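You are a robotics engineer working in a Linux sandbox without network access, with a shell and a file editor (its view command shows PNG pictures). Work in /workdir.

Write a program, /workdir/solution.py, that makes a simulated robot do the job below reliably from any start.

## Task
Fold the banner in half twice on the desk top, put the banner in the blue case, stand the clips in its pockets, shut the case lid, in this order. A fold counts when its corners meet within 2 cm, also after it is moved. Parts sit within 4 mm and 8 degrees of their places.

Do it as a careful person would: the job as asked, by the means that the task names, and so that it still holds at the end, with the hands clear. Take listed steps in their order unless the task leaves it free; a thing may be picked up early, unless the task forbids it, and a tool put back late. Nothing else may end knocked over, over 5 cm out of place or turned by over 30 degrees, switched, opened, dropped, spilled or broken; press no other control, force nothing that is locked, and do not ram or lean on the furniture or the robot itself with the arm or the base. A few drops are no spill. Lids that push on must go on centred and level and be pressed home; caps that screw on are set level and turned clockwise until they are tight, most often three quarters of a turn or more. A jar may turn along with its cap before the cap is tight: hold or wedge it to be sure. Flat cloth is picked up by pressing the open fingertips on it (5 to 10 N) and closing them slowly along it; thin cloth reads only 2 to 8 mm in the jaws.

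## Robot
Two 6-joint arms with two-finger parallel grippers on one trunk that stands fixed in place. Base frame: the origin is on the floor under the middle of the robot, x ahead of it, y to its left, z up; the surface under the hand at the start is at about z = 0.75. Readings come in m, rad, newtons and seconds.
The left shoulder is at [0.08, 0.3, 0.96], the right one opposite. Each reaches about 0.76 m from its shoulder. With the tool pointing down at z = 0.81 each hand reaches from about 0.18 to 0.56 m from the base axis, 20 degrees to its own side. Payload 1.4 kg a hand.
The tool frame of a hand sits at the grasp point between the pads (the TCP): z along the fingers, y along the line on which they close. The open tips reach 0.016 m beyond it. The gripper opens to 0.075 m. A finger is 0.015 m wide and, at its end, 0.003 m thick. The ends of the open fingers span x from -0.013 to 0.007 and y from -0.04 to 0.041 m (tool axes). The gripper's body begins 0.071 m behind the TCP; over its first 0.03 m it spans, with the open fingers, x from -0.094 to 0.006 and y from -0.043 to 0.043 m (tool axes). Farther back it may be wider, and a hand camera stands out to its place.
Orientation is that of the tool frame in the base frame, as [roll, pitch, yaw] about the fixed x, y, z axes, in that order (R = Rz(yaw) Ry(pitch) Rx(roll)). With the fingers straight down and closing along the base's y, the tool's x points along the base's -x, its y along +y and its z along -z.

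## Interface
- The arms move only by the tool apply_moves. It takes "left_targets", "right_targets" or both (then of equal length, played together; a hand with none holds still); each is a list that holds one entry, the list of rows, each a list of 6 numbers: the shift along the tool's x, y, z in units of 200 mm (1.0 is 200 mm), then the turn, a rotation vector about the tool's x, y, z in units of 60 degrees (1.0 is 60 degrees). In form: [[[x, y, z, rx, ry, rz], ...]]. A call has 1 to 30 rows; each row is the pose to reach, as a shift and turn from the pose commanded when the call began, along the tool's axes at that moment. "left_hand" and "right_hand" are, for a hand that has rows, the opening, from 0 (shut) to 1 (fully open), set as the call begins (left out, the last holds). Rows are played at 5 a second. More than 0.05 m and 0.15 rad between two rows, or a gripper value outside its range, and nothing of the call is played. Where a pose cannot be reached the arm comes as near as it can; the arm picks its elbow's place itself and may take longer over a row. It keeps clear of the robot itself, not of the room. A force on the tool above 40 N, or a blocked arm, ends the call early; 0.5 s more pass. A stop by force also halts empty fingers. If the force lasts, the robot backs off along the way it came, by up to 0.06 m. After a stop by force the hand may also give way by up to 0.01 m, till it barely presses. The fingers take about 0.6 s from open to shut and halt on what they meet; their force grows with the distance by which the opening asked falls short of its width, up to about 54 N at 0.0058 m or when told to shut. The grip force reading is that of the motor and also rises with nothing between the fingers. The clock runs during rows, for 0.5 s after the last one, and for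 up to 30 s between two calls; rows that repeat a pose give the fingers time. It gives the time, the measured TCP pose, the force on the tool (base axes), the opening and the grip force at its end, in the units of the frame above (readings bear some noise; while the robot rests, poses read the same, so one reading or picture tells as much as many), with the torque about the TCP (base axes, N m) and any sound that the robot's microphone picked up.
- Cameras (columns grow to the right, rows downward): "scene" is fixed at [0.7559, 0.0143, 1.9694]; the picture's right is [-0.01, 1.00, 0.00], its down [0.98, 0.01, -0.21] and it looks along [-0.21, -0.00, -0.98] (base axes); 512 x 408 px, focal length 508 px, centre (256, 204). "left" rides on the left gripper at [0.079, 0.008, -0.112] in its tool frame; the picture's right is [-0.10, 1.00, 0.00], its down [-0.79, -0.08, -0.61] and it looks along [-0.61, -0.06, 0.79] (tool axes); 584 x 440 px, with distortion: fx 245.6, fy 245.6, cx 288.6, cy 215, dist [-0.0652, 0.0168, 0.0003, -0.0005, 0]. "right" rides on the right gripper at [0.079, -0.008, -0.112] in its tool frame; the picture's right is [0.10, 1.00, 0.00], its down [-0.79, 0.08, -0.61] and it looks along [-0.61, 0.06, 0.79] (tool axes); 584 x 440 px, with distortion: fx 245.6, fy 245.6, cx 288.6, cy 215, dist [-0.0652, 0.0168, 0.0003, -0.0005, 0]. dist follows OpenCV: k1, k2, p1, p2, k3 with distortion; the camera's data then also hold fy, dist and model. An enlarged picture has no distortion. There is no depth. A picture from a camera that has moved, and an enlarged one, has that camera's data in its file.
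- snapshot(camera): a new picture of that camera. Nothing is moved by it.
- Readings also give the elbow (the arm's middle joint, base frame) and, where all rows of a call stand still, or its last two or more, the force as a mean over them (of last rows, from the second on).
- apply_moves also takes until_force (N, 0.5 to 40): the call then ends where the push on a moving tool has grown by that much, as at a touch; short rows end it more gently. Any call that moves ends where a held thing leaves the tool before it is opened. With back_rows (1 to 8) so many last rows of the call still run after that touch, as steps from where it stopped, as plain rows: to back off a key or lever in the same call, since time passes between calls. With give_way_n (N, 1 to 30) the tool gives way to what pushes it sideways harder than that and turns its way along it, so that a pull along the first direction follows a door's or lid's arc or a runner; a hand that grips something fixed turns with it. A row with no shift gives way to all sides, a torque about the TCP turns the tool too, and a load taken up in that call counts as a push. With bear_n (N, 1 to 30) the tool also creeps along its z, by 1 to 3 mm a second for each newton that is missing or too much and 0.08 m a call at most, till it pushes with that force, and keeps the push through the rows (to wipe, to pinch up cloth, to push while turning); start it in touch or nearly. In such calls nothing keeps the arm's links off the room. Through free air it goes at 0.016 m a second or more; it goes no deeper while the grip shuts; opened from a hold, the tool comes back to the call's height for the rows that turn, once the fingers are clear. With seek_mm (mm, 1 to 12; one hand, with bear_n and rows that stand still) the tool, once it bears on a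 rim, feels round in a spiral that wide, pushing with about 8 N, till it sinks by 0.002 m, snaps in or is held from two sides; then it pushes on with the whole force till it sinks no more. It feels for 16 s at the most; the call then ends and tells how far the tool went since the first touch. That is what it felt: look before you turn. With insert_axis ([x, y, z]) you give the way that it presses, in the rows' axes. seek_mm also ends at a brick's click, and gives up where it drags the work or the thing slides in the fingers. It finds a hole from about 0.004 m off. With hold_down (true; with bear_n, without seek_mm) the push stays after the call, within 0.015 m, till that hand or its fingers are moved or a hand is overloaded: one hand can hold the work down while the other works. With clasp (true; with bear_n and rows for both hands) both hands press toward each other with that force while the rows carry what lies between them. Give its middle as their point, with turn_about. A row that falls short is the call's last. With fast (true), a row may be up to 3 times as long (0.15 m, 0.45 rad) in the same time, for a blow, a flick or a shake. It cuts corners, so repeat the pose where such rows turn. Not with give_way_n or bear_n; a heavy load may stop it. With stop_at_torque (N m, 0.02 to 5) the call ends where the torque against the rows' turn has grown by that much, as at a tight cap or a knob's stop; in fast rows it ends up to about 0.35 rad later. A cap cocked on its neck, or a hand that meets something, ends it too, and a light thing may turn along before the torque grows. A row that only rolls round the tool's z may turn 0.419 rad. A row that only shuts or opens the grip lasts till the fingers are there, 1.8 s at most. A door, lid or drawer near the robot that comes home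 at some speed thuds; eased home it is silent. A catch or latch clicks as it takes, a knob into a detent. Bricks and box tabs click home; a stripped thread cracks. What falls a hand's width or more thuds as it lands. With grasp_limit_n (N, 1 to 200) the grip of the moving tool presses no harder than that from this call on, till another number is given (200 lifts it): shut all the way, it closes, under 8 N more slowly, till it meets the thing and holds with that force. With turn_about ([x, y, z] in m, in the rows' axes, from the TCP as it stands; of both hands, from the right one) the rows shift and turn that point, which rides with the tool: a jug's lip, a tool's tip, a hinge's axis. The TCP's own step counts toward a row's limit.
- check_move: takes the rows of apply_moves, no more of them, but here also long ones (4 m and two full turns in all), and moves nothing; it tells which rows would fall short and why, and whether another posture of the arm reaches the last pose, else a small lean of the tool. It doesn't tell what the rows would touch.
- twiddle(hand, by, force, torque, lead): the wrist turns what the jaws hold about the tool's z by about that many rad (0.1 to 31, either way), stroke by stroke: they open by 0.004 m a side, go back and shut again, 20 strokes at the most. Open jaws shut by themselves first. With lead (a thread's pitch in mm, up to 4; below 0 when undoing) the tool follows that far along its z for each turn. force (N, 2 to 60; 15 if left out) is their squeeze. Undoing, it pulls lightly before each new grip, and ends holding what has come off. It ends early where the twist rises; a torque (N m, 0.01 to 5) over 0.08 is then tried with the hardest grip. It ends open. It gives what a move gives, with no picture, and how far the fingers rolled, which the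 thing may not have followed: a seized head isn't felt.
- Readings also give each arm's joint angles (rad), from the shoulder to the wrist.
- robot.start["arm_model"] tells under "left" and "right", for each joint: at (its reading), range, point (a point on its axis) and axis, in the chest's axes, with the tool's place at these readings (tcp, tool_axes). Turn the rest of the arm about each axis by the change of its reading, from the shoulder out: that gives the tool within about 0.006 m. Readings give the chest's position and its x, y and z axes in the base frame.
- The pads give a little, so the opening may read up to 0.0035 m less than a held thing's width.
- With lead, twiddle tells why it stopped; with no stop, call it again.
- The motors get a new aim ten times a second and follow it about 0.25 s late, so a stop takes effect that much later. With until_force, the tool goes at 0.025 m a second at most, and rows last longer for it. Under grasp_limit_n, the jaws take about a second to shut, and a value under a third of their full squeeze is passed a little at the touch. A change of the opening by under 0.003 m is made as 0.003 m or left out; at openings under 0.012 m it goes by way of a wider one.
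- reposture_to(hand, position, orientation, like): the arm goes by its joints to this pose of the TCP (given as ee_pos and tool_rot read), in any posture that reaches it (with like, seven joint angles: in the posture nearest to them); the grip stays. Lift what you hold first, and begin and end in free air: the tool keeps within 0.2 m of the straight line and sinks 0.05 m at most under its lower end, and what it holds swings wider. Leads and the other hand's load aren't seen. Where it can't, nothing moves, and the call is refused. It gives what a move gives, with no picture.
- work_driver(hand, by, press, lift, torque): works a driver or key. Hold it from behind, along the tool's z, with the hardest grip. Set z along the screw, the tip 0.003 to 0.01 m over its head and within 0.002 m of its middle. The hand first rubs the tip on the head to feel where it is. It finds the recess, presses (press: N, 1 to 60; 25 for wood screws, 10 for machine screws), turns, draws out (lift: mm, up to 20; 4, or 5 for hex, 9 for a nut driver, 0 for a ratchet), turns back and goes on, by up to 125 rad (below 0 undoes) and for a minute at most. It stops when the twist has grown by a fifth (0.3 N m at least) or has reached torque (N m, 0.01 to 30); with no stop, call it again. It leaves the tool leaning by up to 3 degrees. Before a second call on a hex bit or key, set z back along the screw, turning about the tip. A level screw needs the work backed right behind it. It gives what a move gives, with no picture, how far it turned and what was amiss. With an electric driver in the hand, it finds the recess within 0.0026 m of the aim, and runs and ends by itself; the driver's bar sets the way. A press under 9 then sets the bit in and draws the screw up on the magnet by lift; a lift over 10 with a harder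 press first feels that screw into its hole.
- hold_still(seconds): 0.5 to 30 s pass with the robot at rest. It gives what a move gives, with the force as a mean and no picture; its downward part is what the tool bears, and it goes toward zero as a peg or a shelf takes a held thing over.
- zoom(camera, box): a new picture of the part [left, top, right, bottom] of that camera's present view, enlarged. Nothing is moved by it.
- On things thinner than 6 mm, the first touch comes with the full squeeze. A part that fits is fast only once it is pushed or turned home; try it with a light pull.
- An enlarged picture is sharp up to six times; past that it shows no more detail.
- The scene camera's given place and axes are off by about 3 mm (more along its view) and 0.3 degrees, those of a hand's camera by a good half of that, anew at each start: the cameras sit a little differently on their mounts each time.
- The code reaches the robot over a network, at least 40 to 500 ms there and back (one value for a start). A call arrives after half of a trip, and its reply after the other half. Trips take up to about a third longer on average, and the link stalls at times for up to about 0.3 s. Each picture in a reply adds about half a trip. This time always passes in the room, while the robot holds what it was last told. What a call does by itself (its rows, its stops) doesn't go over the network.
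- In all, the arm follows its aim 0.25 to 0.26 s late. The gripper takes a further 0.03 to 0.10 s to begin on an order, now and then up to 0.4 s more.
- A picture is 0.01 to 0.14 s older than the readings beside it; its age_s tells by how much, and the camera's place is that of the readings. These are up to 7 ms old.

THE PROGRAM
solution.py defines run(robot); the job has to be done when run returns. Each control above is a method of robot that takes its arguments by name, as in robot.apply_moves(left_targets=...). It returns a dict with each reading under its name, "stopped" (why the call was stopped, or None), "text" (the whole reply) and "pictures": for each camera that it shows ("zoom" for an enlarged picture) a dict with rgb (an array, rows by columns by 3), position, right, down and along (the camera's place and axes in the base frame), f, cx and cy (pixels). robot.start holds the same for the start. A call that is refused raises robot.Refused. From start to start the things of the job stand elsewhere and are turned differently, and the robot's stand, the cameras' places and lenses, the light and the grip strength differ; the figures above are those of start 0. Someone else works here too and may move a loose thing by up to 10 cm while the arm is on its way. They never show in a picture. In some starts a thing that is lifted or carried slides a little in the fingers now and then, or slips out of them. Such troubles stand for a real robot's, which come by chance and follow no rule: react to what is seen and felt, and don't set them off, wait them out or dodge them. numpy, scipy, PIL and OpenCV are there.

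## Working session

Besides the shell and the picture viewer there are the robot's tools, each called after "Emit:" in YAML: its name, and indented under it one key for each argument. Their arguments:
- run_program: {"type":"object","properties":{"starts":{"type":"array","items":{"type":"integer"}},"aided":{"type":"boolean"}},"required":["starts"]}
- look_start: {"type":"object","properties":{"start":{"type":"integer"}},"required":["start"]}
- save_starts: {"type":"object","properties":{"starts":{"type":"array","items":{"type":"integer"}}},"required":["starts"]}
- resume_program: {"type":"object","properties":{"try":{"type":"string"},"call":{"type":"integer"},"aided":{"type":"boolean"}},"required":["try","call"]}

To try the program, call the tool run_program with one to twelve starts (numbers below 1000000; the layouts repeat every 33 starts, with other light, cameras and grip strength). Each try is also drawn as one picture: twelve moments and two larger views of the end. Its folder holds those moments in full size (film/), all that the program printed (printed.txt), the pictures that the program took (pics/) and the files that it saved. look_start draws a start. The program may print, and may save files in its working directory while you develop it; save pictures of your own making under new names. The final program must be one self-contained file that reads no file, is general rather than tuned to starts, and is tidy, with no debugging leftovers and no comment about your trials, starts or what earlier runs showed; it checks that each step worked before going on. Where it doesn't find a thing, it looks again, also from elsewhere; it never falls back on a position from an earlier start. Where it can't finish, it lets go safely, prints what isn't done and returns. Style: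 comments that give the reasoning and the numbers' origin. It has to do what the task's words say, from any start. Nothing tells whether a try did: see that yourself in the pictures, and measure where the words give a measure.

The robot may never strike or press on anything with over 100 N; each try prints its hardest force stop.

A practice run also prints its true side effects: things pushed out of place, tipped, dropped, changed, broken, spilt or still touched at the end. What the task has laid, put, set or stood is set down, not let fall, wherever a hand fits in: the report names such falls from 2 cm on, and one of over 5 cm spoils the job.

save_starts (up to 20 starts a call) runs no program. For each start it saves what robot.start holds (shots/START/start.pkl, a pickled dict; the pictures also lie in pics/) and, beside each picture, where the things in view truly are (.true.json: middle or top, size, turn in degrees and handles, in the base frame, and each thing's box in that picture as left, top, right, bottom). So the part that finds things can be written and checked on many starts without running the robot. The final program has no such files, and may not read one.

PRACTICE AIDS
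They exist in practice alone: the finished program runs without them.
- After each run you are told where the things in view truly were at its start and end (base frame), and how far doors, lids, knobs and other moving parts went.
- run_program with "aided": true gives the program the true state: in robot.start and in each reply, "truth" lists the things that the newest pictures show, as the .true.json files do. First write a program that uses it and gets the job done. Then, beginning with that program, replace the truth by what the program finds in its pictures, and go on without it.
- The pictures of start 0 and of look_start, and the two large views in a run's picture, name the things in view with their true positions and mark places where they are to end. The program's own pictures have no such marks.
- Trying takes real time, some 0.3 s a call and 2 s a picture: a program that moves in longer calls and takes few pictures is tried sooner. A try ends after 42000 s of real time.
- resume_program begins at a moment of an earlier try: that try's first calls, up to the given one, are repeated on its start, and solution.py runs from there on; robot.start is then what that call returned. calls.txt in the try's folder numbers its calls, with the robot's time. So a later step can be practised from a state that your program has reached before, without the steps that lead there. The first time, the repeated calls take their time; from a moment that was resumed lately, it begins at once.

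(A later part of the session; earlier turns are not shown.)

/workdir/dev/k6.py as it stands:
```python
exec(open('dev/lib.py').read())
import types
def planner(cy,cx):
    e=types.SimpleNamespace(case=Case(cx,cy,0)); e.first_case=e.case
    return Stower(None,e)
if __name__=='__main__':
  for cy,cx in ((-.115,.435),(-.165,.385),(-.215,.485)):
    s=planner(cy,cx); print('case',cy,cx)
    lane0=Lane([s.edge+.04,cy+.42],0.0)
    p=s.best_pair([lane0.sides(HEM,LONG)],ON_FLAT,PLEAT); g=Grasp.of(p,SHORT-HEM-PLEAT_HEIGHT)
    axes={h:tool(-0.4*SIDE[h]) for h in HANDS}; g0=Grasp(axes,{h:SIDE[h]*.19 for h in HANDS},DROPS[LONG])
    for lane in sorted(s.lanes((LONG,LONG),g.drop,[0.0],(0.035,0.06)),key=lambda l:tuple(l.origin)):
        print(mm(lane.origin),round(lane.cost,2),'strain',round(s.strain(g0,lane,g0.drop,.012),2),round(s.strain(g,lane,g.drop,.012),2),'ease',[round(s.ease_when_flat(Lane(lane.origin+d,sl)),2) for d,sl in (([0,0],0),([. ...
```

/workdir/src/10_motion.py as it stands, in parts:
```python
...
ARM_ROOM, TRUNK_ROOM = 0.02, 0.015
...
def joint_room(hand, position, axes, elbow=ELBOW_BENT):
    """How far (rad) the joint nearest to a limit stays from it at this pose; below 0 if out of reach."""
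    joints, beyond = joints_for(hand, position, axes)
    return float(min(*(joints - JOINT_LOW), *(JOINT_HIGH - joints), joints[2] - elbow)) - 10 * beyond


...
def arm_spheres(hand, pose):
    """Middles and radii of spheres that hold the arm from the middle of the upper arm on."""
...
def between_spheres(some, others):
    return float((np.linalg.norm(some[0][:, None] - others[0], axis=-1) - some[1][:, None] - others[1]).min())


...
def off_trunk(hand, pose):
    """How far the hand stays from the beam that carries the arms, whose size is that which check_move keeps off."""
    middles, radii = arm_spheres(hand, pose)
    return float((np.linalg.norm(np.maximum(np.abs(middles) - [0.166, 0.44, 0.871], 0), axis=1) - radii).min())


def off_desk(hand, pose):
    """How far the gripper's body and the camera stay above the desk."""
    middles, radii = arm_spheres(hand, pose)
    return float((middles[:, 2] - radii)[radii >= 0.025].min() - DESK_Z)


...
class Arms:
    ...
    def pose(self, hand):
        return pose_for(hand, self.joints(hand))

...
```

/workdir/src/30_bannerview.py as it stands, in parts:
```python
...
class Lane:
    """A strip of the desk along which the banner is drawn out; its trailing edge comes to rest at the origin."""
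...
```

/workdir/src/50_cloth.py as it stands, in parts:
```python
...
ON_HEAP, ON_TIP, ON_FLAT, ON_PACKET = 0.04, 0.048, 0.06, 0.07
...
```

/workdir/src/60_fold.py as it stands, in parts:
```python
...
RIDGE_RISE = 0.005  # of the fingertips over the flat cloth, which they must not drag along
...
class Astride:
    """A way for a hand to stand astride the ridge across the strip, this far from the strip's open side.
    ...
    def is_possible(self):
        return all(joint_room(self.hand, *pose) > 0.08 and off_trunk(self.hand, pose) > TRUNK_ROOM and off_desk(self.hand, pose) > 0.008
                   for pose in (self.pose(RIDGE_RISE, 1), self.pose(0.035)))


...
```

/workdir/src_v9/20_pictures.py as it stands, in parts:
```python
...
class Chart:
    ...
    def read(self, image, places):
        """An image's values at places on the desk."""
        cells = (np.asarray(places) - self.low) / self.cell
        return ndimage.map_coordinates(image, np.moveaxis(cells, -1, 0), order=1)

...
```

View /workdir/v/a.png

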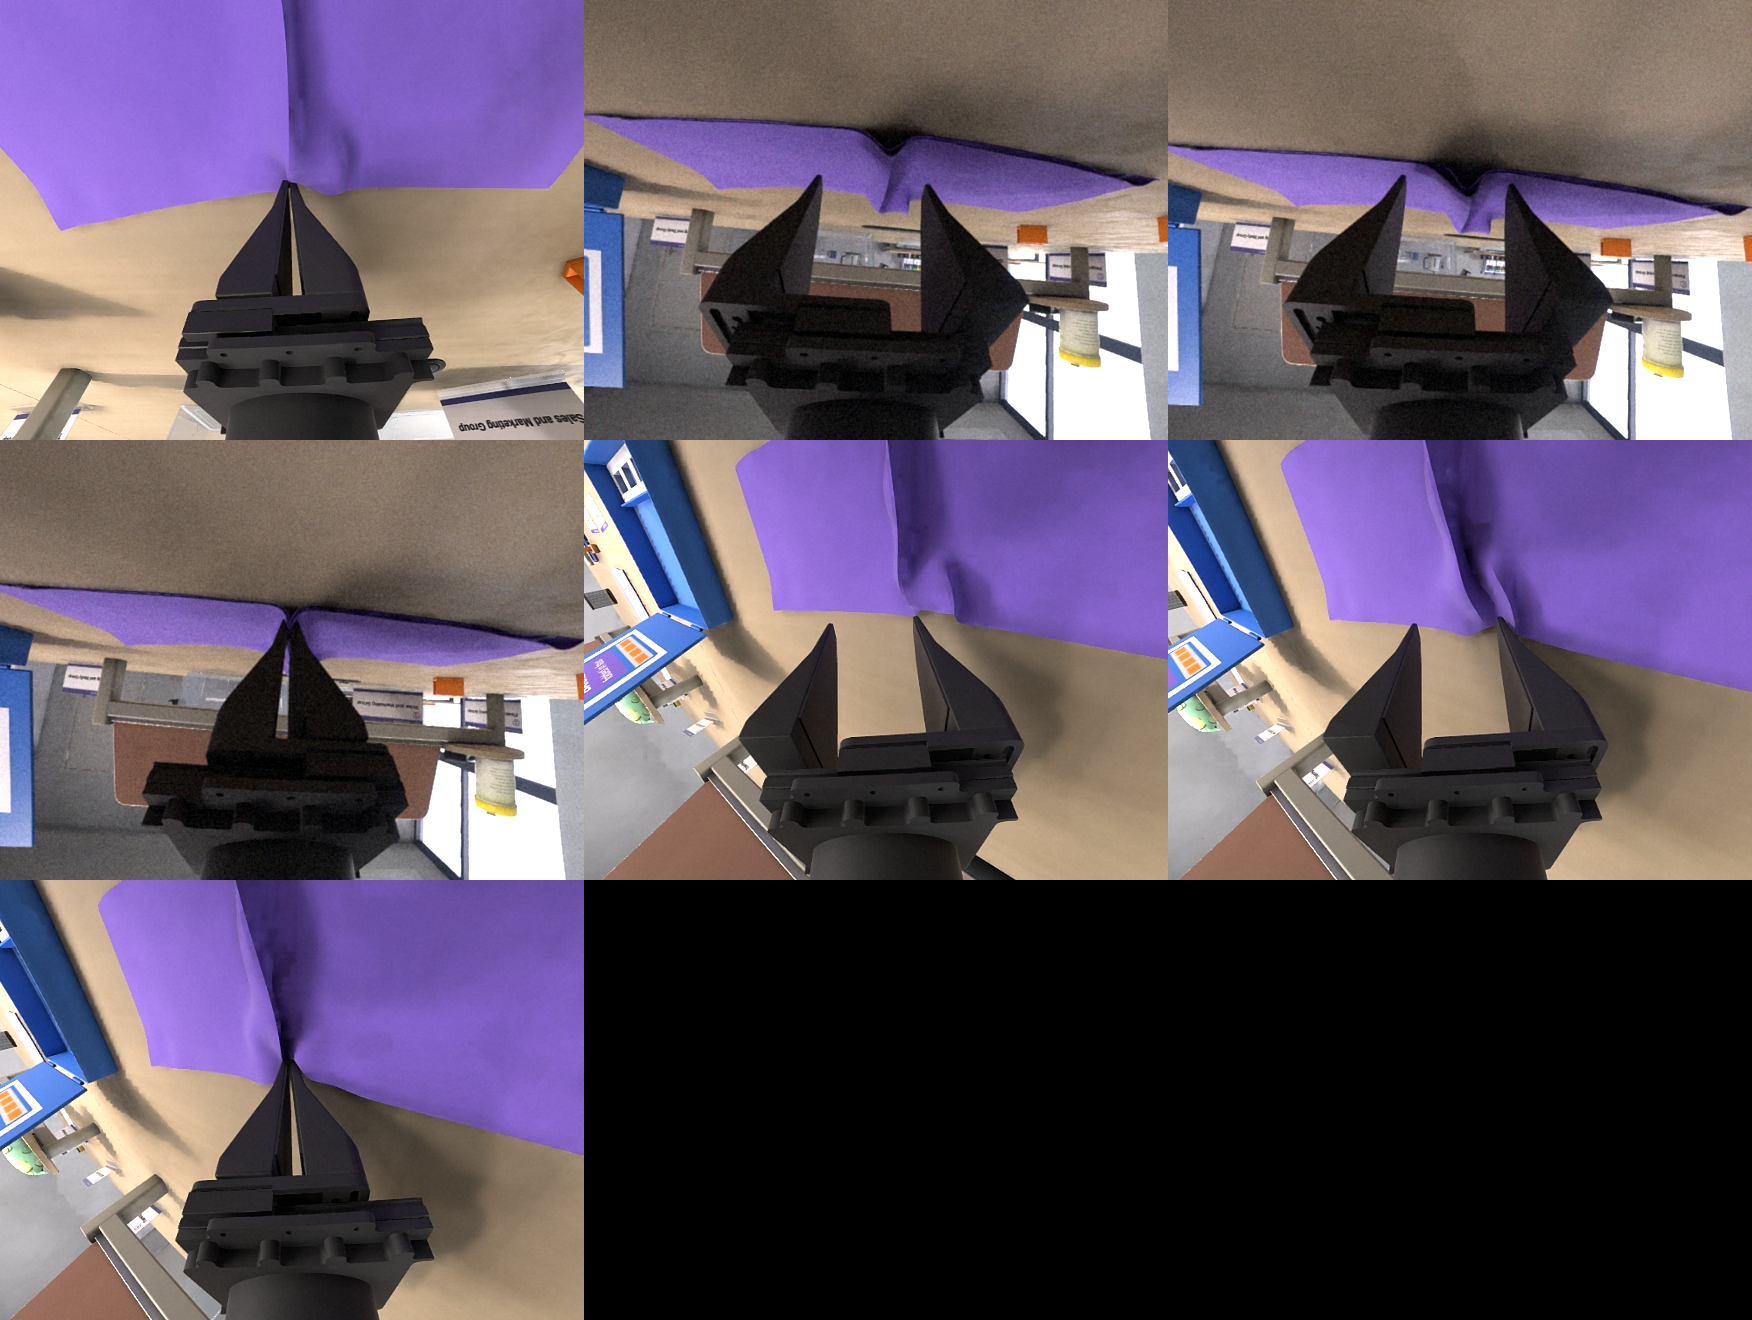

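```bash
cd /workdir && cat dev/lib.py; cat dev/k7.py; cat src/10_motion.py | sed -n 1,215p
```

```text
import glob,json,pickle,os,sys
exec(''.join(open(f).read() for f in sorted(glob.glob('/workdir/src/*.py')))+open('/workdir/dev/dbg.py').read())
np.set_printoptions(precision=4,suppress=True,linewidth=200)
def log(*x): print(*x)
def load(png):
    d=json.load(open(png[:-4]+'.json')); d['rgb']=cv2.imread(png)[...,::-1].copy(); c=Camera(d); c.hidden=np.zeros(c.rgb.shape[:2],bool); return c
exec(open('dev/k6.py').read().split("if __name__")[0])
import time
def desc(g): return '-' if not g else f"{g[0].tilt:g}|"+'/'.join(f"{k.tilt:.2g},{abs(np.arcsin(k.axes[2,1])):.2g}" for k in g[:0:-1]).replace('0.','.')
for cy,cx in eval(sys.argv[1]):
    s=planner(cy,cx); print('case',cy,cx)
    lane0=Lane([max(s.edge,.23)+.035,cy+.42],0.0)
    p=s.best_pair([lane0.sides(SHORT/2,LONG)],ON_FLAT,PLEAT); g=Grasp.of(p,SHORT/2-PLEAT_HEIGHT); print([(round(q.yaw,2),q.tilt) for q in p])
    for lane in sorted(s.lanes((LONG,LONG),SHORT/2,[0.0],(0.035,0.06,.09,.12)),key=lambda l:tuple(l.origin)):
        st=s.drawing_up(g,lane)
        G=[s.ridge_grips(Lane(lane.origin+o,0.0),SHORT/2) for o in (-.01,0,.01)]
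        print(mm(lane.origin),round(lane.cost,2),'strain',[round(s.strain(g,*k),1) for k in st],[f'{pinching_cost(k):.1f} '+desc(k) for k in G])
import re
from contextlib import suppress
from copy import copy
from functools import lru_cache
from itertools import chain, islice, product

import numpy as np
import cv2
from scipy import ndimage
from scipy.optimize import least_squares
from scipy.spatial.transform import Rotation

# ---------------------------------------------------------------------------------------------
# Geometry of the arms
# ---------------------------------------------------------------------------------------------

HANDS = ("left", "right")
SIDE = {"left": 1.0, "right": -1.0}
OTHER = {"left": "right", "right": "left"}
DESK_Z = 0.75
TIP = 0.016  # the fingertips reach this far beyond the TCP
FULL_GAP = 0.075
ROW_TIME, LONGEST_ROW = 0.2, 0.125
UP = np.array([0.0, 0.0, 1.0])
POINTING_DOWN = np.diag([-1.0, 1.0, -1.0])

# Link sizes and joint ranges, read off robot.start["arm_model"].
ARM_ROOT = {hand: np.array([0.06, 0.3 * SIDE[hand]]) for hand in HANDS}
SHOULDER_OUT, SHOULDER_Z = 0.02, 0.96
UPPER_ARM, FOREARM, WRIST_LINK, ELBOW_ZERO = 0.264, 0.2523, 0.074, 0.240
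WRIST_TO_TCP = np.array([0.0437, 0.0, 0.1664])
JOINT_LOW = np.array([-2.58, -1.536, 0.30, -1.536, -1.536, -2.059])
JOINT_HIGH = np.array([2.58, 2.059, 3.054, 1.536, 1.536, 2.059])
# Where there is a choice the elbow is kept bent: stretched, its friction can read as a force of 40 N on the tool.
ELBOW_BENT = 0.58
MOST_TWIST = 1.92  # of the hand's yaw from the arm's own direction: the last joint's range, less a margin
# Friction stops each joint short of its command; this is four fifths of that angle, so as not to overshoot.
JOINT_DRAG = np.radians([0.25, 1.0, 0.8, 0.6, 0.35, 0.6])
# Spheres (x, y, z, radius in the tool's axes) round wrist, gripper, fingers and camera, sized from pictures.
HAND_SPHERES = np.array([[-0.044, 0, -0.166, 0.045], [-0.044, 0, -0.115, 0.052], [-0.04, 0.035, -0.07, 0.035],
                         [-0.04, -0.035, -0.07, 0.035], [-0.02, 0.035, -0.03, 0.022], [-0.02, -0.035, -0.03, 0.022],
                         [-0.003, 0.025, 0.004, 0.012], [-0.003, -0.025, 0.004, 0.012], [0.035, 0, -0.125, 0.022],
                         [0.079, 0, -0.112, 0.025]])
# The robot refuses poses that it reckons too near to itself; these margins cover how its reckoning differs from the spheres.
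ARM_ROOM, TRUNK_ROOM = 0.02, 0.015
# Reasons for a stop that a sticking joint can also set off.
FALSE_ALARMS = ("arm was blocked", "fell short")


class Trouble(Exception):
    """A step failed in a way that the program cannot mend."""


def unit(v):
    return np.asarray(v, float) / (np.linalg.norm(v) + 1e-12)


def norm(v):
    return float(np.linalg.norm(v))


def wrap(angle, period=2 * np.pi):
    return (angle + period / 2) % period - period / 2


def bearing(v):
    return float(np.arctan2(v[1], v[0]))


def heading(angle):
    return np.array([np.cos(angle), np.sin(angle)])


def across(v):
    """The plane vector v turned a quarter turn to the left."""
    return np.array([-v[1], v[0]])


def at(xy, height):
    """The point this high above the desk."""
    return np.array([xy[0], xy[1], DESK_Z + height])


def turn(rotvec):
    return cv2.Rodrigues(np.asarray(rotvec, float))[0]


def yawed(yaw):
    return turn(UP * yaw)


def turn_between(a, b):
    """Rotation vector, in base axes, that takes orientation a to b."""
    return Rotation.from_matrix(b @ a.T).as_rotvec()


def tool(yaw, tilt=0.0, toward=None):
    """Fingers down, closing across the direction yaw, then swung out by tilt toward a bearing."""
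    toward = yaw if toward is None else toward
    axis = np.array([np.sin(toward), -np.cos(toward), 0.0])
    return turn(axis * tilt) @ turn(UP * yaw) @ POINTING_DOWN


def outward(hand, point):
    """The bearing of a point as seen from the arm's first joint."""
    return bearing(np.asarray(point)[:2] - ARM_ROOT[hand])


def joints_for(hand, position, axes):
    """Inverse kinematics: the six joint angles, and by how far (m) the pose is beyond the stretched arm."""
    wrist = position - axes @ WRIST_TO_TCP
    swing = outward(hand, wrist)
    local = turn(-UP * swing) @ axes
    sideways = np.arcsin(np.clip(local[1, 2], -1, 1))
    pitch = np.arctan2(local[0, 2], local[2, 2]) % (2 * np.pi)
    roll = bearing(((turn([0, pitch, 0]) @ turn([-sideways, 0, 0])).T @ local)[:, 0])
    out = norm(wrist[:2] - ARM_ROOT[hand]) - SHOULDER_OUT - WRIST_LINK * np.sin(pitch)
    up = wrist[2] - SHOULDER_Z - WRIST_LINK * np.cos(pitch)
    span = np.hypot(out, up)
    bend = np.arccos(np.clip((span**2 - UPPER_ARM**2 - FOREARM**2) / (2 * UPPER_ARM * FOREARM), -1, 1))
    shoulder = np.arctan2(out, up) - np.arctan2(FOREARM * np.sin(bend), UPPER_ARM + FOREARM * np.cos(bend))
    elbow = bend + ELBOW_ZERO
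    joints = np.array([swing, shoulder, elbow, wrap(pitch - shoulder - elbow), sideways, roll])
    return joints, max(0.0, span - UPPER_ARM - FOREARM)


def pose_for(hand, joints):
    """Forward kinematics."""
    swing, shoulder, elbow, wrist, sideways, roll = joints
    slopes = np.array([shoulder, shoulder + elbow - ELBOW_ZERO, shoulder + elbow + wrist])
    links = np.array([UPPER_ARM, FOREARM, WRIST_LINK])
    centre = np.append(ARM_ROOT[hand] + heading(swing) * (SHOULDER_OUT + links @ np.sin(slopes)),
                       SHOULDER_Z + links @ np.cos(slopes))
    axes = turn(UP * swing) @ turn([0, slopes[2], 0]) @ turn([-sideways, 0, 0]) @ turn(UP * roll)
    return centre + axes @ WRIST_TO_TCP, axes


def jacobian(hand, joints):
    """Shift and turn of the tool (rows) for each joint (columns)."""
    position, axes = pose_for(hand, joints)
    nudged = [pose_for(hand, joints + 1e-5 * step) for step in np.eye(6)]
    return np.array([np.append(p - position, turn_between(axes, r)) for p, r in nudged]).T / 1e-5


def joint_room(hand, position, axes, elbow=ELBOW_BENT):
    """How far (rad) the joint nearest to a limit stays from it at this pose; below 0 if out of reach."""
    joints, beyond = joints_for(hand, position, axes)
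    return float(min(*(joints - JOINT_LOW), *(JOINT_HIGH - joints), joints[2] - elbow)) - 10 * beyond


def blend(a, b, share):
    return a[0] + (b[0] - a[0]) * share, turn(turn_between(a[1], b[1]) * share) @ a[1]


def stride(a, b):
    """The distance between two poses; as in a row's limits, 3 rad count as a metre."""
    return max(norm(b[0] - a[0]), norm(turn_between(a[1], b[1])) / 3)


def within_reach(hand, pose, elbow=0.0):
    """The pose, with the fingers swung outward as far as it takes to keep the joints off their limits."""
    point, axes = pose
    pivot = np.append(-across(heading(outward(hand, point))), 0)
    best, most = pose, -np.inf
    for tilt in np.arange(0, 1.2, 0.03):
        leaning = turn(pivot * tilt) @ axes
        room = joint_room(hand, point, leaning, elbow)
        if room > 0.05:
            return point, leaning
        if room > most + 0.01:
            best, most = (point, leaning), room
    return best


def swung(hand, a, b, share):
    """A pose between a and b on an arc round the arm's root, on which no joint turns the long way round."""
    polar = [np.array([outward(hand, p), norm(p[:2] - ARM_ROOT[hand]), p[2]]) for p, _ in (a, b)]
    swing, radius, z = polar[0] + share * (polar[1] - polar[0])
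    joints = [joints_for(hand, *pose)[0] for pose in (a, b)]
    axes = pose_for(hand, joints[0] + share * (joints[1] - joints[0]))[1]
    return np.append(ARM_ROOT[hand] + radius * heading(swing), z), axes


def arm_spheres(hand, pose):
    """Middles and radii of spheres that hold the arm from the middle of the upper arm on."""
    point, axes = pose
    swing, shoulder, elbow, wrist = joints_for(hand, point, axes)[0][:4]

    def along(slope):
        return np.append(np.sin(slope) * heading(swing), np.cos(slope))

    joint = np.append(ARM_ROOT[hand] + SHOULDER_OUT * heading(swing), SHOULDER_Z) + UPPER_ARM * along(shoulder)
    forearm = joint + np.outer(np.linspace(0, FOREARM, 5), along(shoulder + elbow - ELBOW_ZERO))
    motor = point - axes @ WRIST_TO_TCP + 0.055 * along(shoulder + elbow + wrist - np.pi / 2)
    middles = np.vstack([forearm, motor, point + HAND_SPHERES[:, :3] @ axes.T, joint - 0.1 * along(shoulder)])
    return middles, np.concatenate([[0.065] + [0.05] * 4, [0.042], HAND_SPHERES[:, 3], [0.045]])


def between_spheres(some, others):
    return float((np.linalg.norm(some[0][:, None] - others[0], axis=-1) - some[1][:, None] - others[1]).min())


def between_arms(poses):
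    """How far the two arms stay from each other."""
    return between_spheres(*(arm_spheres(hand, poses[hand]) for hand in HANDS))


def off_trunk(hand, pose):
    """How far the hand stays from the beam that carries the arms, whose size is that which check_move keeps off."""
    middles, radii = arm_spheres(hand, pose)
    return float((np.linalg.norm(np.maximum(np.abs(middles) - [0.166, 0.44, 0.871], 0), axis=1) - radii).min())


def off_desk(hand, pose):
    """How far the gripper's body and the camera stay above the desk."""
```

```bash
cd /workdir && cat > dev/k9.py <<'P'
exec(open('dev/k6.py').read().split("if __name__")[0])
for x,y in [(.345,.137),(.345,.05),(.345,.22),(.345,-.05),(.38,.137),(.32,.137)]:
    strip=Lane([x,y],0.0); depth=.147; print('strip',x,y)
    leans=np.arange(0,.91,.15)
    rights=[((t,l),Astride('right',strip,.018,ON_FLAT,t,l)) for t,l in product(leans[:6],leans)]
    rights=[(k,arm_spheres('right',r.pose(RIDGE_RISE+.005,1))) for k,r in rights if all(joint_room('right',*p)>.08 and off_trunk('right',p)>TRUNK_ROOM and off_desk('right',p)>.008 for p in [r.pose(RIDGE_RISE+.005,1)])]
    for lean in leans[:5]:
        out=[]
        for tilt in (-.3,-.15,0,.15):
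            L=Astride('left',strip,depth-.012,.06,tilt,lean)
            if not L.is_possible(): continue
            S=[arm_spheres('left',L.pose(*st)) for st in ((RIDGE_RISE,1),(.03,0),(.09,0))]
            ok=[(k,min(between_spheres(h,s) for s in S)) for k,h in rights]
            good=sorted([(k[1],k[0],d) for k,d in ok if d>.025])
            out.append(f"Lt{tilt}: "+(f"R lean {good[0][0]:.2f} tilt {good[0][1]:.2f}" if good else f"best {max(d for k,d in ok):.3f}"))
        print('  L lean',round(lean,2),out)
P
python3 dev/k9.py; sed -n 215,398p src/10_motion.py
```

```text
strip 0.345 0.137
  L lean 0.0 ['Lt0: best 0.022', 'Lt0.15: best 0.006']
  L lean 0.15 ['Lt-0.15: R lean 0.30 tilt 0.75', 'Lt0: R lean 0.75 tilt 0.75', 'Lt0.15: best 0.019']
  L lean 0.3 ['Lt-0.15: R lean 0.15 tilt 0.75', 'Lt0: R lean 0.60 tilt 0.75', 'Lt0.15: R lean 0.90 tilt 0.60']
  L lean 0.45 ['Lt-0.15: R lean 0.00 tilt 0.75', 'Lt0: R lean 0.45 tilt 0.75', 'Lt0.15: R lean 0.75 tilt 0.45']
  L lean 0.6 ['Lt-0.15: R lean 0.00 tilt 0.60', 'Lt0: R lean 0.30 tilt 0.60', 'Lt0.15: R lean 0.60 tilt 0.45']
strip 0.345 0.05
  L lean 0.0 ['Lt0.15: best 0.006']
  L lean 0.15 ['Lt0: R lean 0.75 tilt 0.75', 'Lt0.15: best 0.019']
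  L lean 0.3 ['Lt0: R lean 0.60 tilt 0.75', 'Lt0.15: R lean 0.90 tilt 0.60']
  L lean 0.45 ['Lt0: R lean 0.45 tilt 0.75', 'Lt0.15: R lean 0.75 tilt 0.45']
  L lean 0.6 ['Lt-0.15: R lean 0.00 tilt 0.60', 'Lt0: R lean 0.30 tilt 0.60', 'Lt0.15: R lean 0.60 tilt 0.45']
strip 0.345 0.22
  L lean 0.0 ['Lt-0.15: R lean 0.45 tilt 0.75', 'Lt0: best 0.022', 'Lt0.15: best 0.006']
  L lean 0.15 ['Lt-0.15: R lean 0.30 tilt 0.75', 'Lt0: R lean 0.75 tilt 0.75', 'Lt0.15: best 0.019']
  L lean 0.3 ['Lt-0.15: R lean 0.30 tilt 0.60', 'Lt0: R lean 0.60 tilt 0.75', 'Lt0.15: R lean 0.90 tilt 0.60']
  L lean 0.45 ['Lt-0.15: R lean 0.30 tilt 0.60', 'Lt0: R lean 0.45 tilt 0.75', 'Lt0.15: R lean 0.75 tilt 0.45']
  L lean 0.6 ['Lt-0.15: R lean 0.30 tilt 0.30', 'Lt0: R lean 0.30 tilt 0.60', 'Lt0.15: R lean 0.60 tilt 0.45']
strip 0.345 -0.05
  L lean 0.0 []
  L lean 0.15 []
  L lean 0.3 ['Lt0.15: R lean 0.90 tilt 0.60']
  L lean 0.45 ['Lt0: R lean 0.45 tilt 0.75', 'Lt0.15: R lean 0.75 tilt 0.45']
  L lean 0.6 ['Lt0: R lean 0.30 tilt 0.60', 'Lt0.15: R lean 0.60 tilt 0.45']
strip 0.38 0.137
  L lean 0.0 ['Lt0.15: best 0.006']
  L lean 0.15 ['Lt0: R lean 0.75 tilt 0.75', 'Lt0.15: best 0.019']
  L lean 0.3 ['Lt0: R lean 0.60 tilt 0.75', 'Lt0.15: R lean 0.90 tilt 0.60']
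  L lean 0.45 ['Lt0: R lean 0.45 tilt 0.75', 'Lt0.15: R lean 0.75 tilt 0.45']
  L lean 0.6 ['Lt0: R lean 0.30 tilt 0.60', 'Lt0.15: R lean 0.60 tilt 0.45']
strip 0.32 0.137
  L lean 0.0 ['Lt-0.15: R lean 0.90 tilt 0.45', 'Lt0: best 0.014', 'Lt0.15: best 0.001']
  L lean 0.15 ['Lt-0.15: R lean 0.75 tilt 0.45', 'Lt0: R lean 0.90 tilt 0.45', 'Lt0.15: best 0.016']
  L lean 0.3 ['Lt-0.15: R lean 0.60 tilt 0.45', 'Lt0: R lean 0.75 tilt 0.45', 'Lt0.15: best 0.025']
  L lean 0.45 ['Lt-0.3: R lean 0.30 tilt 0.30', 'Lt-0.15: R lean 0.45 tilt 0.30', 'Lt0: R lean 0.60 tilt 0.45', 'Lt0.15: R lean 0.75 tilt 0.45']
  L lean 0.6 ['Lt-0.3: R lean 0.30 tilt 0.15', 'Lt-0.15: R lean 0.30 tilt 0.30', 'Lt0: R lean 0.45 tilt 0.30', 'Lt0.15: R lean 0.60 tilt 0.45']
    """How far the gripper's body and the camera stay above the desk."""
    middles, radii = arm_spheres(hand, pose)
    return float((middles[:, 2] - radii)[radii >= 0.025].min() - DESK_Z)


def yaw_of(axes):
    """The yaw that tool() was given, for a tool that leans by less than a quarter turn."""
    lean = np.cross(axes[:, 2], -UP)
    return bearing(turn(unit(lean) * np.arccos(np.clip(-axes[2, 2], -1, 1))) @ -axes[:, 0])


def upright(hand, point, yaw=None, room=0.15):
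    """The pose at a point with the fingers as near to vertical as the reach allows."""
    point, out = np.array(point, float), outward(hand, point)
    yaw = out if yaw is None else out + np.clip(wrap(yaw - out), -1.8, 1.8)
    poses = [(point, tool(yaw, tilt, out)) for tilt in np.arange(0, 1.6, 0.04)]
    rooms = [min(joint_room(hand, *pose), room) for pose in poses]
    return poses[int(np.argmax(rooms))]


def fingertips(pose):
    return pose[0] + TIP * pose[1][:, 2]


def fingertips_at(hand, point, axes):
    """The pose with the fingertips at a point, its axes turned and swung outward no more than the joints require."""
    out = outward(hand, point)
    twist = wrap(yaw_of(axes) - out)
    axes = yawed(np.clip(twist, -MOST_TWIST, MOST_TWIST) - twist) @ axes
    best, most = None, -np.inf
    for tilt in np.arange(0, 1.6, 0.04):
        leaning = turn(np.append(-across(heading(out)), 0) * tilt) @ axes
        pose = point - TIP * leaning[:, 2], leaning
        room = joint_room(hand, *pose)
        if room > 0.11:
            return pose
        if room > most + 0.01:
            best, most = pose, room
    return best


def both_at(places, axes):
    """Poses for both hands' fingertips at these places, leaning apart as far as the arms need room."""
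    pivot = np.append(across(unit((places["left"] - places["right"])[:2])), 0)
    best, most = None, -np.inf
    for lean in np.arange(0, 0.71, 0.1):
        poses = {hand: fingertips_at(hand, places[hand], turn(pivot * lean * SIDE[hand]) @ axes[hand]) for hand in HANDS}
        room = between_arms(poses)
        if room > ARM_ROOM:
            return poses
        if room > most:
            best, most = poses, room
    return best


class Arms:
    """Moves the hands to true poses in the base frame, making up for the joints' zero errors and friction."""

    def __init__(self, robot):
        self.robot = robot
        self.state = robot.start
        self.zero_error = {hand: np.zeros(6) for hand in HANDS}
        self.sent, self.aim, self.lead = {}, {}, {}
        self.clicks, self.adrift = 0, set()
        for hand in HANDS:
            self.take_reading_as_aim(hand)

    def reading(self, hand):
        axes = Rotation.from_euler("xyz", self.state[hand + "_tool_rot"]).as_matrix()
        return np.array(self.state[hand + "_ee_pos"]), axes

    def joints(self, hand):
        return joints_for(hand, *self.reading(hand))[0] + self.zero_error[hand]

    def pose(self, hand):
        return pose_for(hand, self.joints(hand))

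    def gap(self, hand):
        return self.state[hand + "_finger_gap"]

    def set_zero_error(self, hand, zero_error):
        self.aim[hand] = pose_for(hand, joints_for(hand, *self.aim[hand])[0] + zero_error - self.zero_error[hand])
        self.zero_error[hand] = zero_error

    def take_reading_as_aim(self, hand):
        self.sent[hand], self.aim[hand], self.lead[hand] = self.reading(hand), self.pose(hand), np.zeros(6)

    def regain(self, hand):
        """Rows count from the commanded pose, which is only roughly known after a stop: this sets it anew, in free air."""
        if hand in self.adrift:
            point, axes = self.sent[hand]
            with suppress(self.robot.Refused):
                self.state = self.robot.reposture_to(hand=hand, position=point.tolist(), like=list(self.state[hand + "_joint angles"]),
                                                     orientation=Rotation.from_matrix(axes).as_euler("xyz").tolist())
                self.adrift.remove(hand)

    def _commands(self, hand, poses):
        """The poses to ask for: each joint's command leads by its drag in the direction in which it moves."""
        commands, before = [], joints_for(hand, *self.aim[hand])[0]
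        for pose in poses:
            joints, lead = joints_for(hand, *pose)[0], self.lead[hand]
            self.lead[hand] = np.clip(lead + 3 * (joints - before), np.minimum(lead, -JOINT_DRAG), np.maximum(lead, JOINT_DRAG))
            commands.append(pose_for(hand, np.clip(joints + self.lead[hand] - self.zero_error[hand], JOINT_LOW, JOINT_HIGH)))
            before = joints
        return commands

    def _play(self, rows, gaps=None, **options):
        """One call of apply_moves. Returns why it ended early, if it did."""
        commands = {hand: self._commands(hand, poses) for hand, poses in rows.items()}
        for hand, poses in commands.items():
            origin, axes = self.sent[hand]
            options[hand + "_targets"] = [[
                (axes.T @ (p - origin) / 0.2).tolist() + (axes.T @ turn_between(axes, r) / (np.pi / 3)).tolist()
                for p, r in poses]]
            if max(map(stride, [self.sent[hand]] + poses, poses)) > 0.049:
                options["fast"] = True
        for hand, gap in (gaps or {}).items():
            options[hand + "_hand"] = float(np.clip(gap / FULL_GAP, 0, 1))
        self.state = self.robot.apply_moves(**options)
        self.clicks += "click" in self.state["text"]
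        stopped = self.state["stopped"]
        short = re.search(r"out of reach.*?row (\d+)", self.state["text"])
        if short and not stopped:
            stopped = f"fell short in row {short[1]}"
        for hand in HANDS if stopped else ():
            # A stop also makes an idle hand's present place its command.
            self.take_reading_as_aim(hand)
            self.adrift.add(hand)
        for hand in () if stopped else rows:
            self.sent[hand], self.aim[hand] = commands[hand][-1], rows[hand][-1]
        return stopped

    def follow(self, paths, speed=0.2, gaps=None, wait=0, **options):
        """Move the hands in step through their waypoints; speed is in m/s, or a list with one for each leg."""
        legs = len(next(iter(paths.values())))
        rows = {hand: [] for hand in paths}
        for leg, pace in enumerate(np.broadcast_to(speed, legs)):
            ends = {hand: (path[leg - 1] if leg else self.aim[hand], path[leg]) for hand, path in paths.items()}
            count = max(1, int(np.ceil(max(stride(*pair) for pair in ends.values()) / (ROW_TIME * pace))))
            shares = np.arange(1, count + 1) / count
            if leg == legs - 1 and pace > 0.15:
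                shares = np.insert(shares, -1, 1 - 0.25 / count)  # a gentle stop, as the wrist trails
            for hand, pair in ends.items():
                rows[hand] += [within_reach(hand, blend(*pair, share)) for share in shares]
        return self.play(rows, gaps, wait, **options)

    def play(self, rows, gaps=None, wait=0, despite=FALSE_ALARMS, **options):
        """Any number of rows; a hand that has fewer waits for the other. A stop for a reason in despite is passed over once."""
        count = max(map(len, rows.values())) + wait
        steps = {hand: [self.aim[hand]] for hand in rows}
        for index in range(count):
            ends = {hand: (steps[hand][-1], poses[min(index, len(poses) - 1)]) for hand, poses in rows.items()}
            parts = 1 + int(max(stride(*pair) for pair in ends.values()) / LONGEST_ROW)
            for hand, pair in ends.items():
                steps[hand] += [blend(*pair, part / parts) for part in range(1, parts + 1)]
        for first in range(1, len(next(iter(steps.values()))), 30):
            stopped = self._play({hand: poses[first:first + 30] for hand, poses in steps.items()}, gaps, **options)
            row = re.search(r"in row (\d+)", stopped or "")
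            if row and any(reason in stopped for reason in despite):
                rest = {hand: poses[min(first + int(row[1]), len(poses)) - 1:] for hand, poses in steps.items()}
                return self.play(rest, gaps, despite=(), **options)
            if stopped:
                return stopped
        return None

    def go(self, hand, *waypoints, gap=None, **options):
        return self.follow({hand: list(waypoints)}, gaps=None if gap is None else {hand: gap}, **options)

    def grip(self, gaps, **options):
        return self.play({hand: [self.aim[hand]] for hand in gaps}, gaps, **options)

    def settle(self, hands, tolerance=0.001, tries=4):
        """Nudge the joints' commands till the hands, which must be free of contact, rest at their aims."""
        for _ in range(tries):
            off = [hand for hand in hands if stride(self.pose(hand), self.aim[hand]) > tolerance]
            if not off:
                return
            for hand in off:
                miss = joints_for(hand, *self.aim[hand])[0] - self.joints(hand)
                way = np.sign(miss)
                # A joint sticks till its command is a whole drag ahead; what it already has of that counts.
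                lead = way * np.maximum(way * (self.lead[hand] + miss), 0.8 * JOINT_DRAG)
                self.lead[hand] = np.where(np.abs(miss) > 0.001, lead, self.lead[hand])
            self.play({hand: [self.aim[hand]] for hand in off})
```

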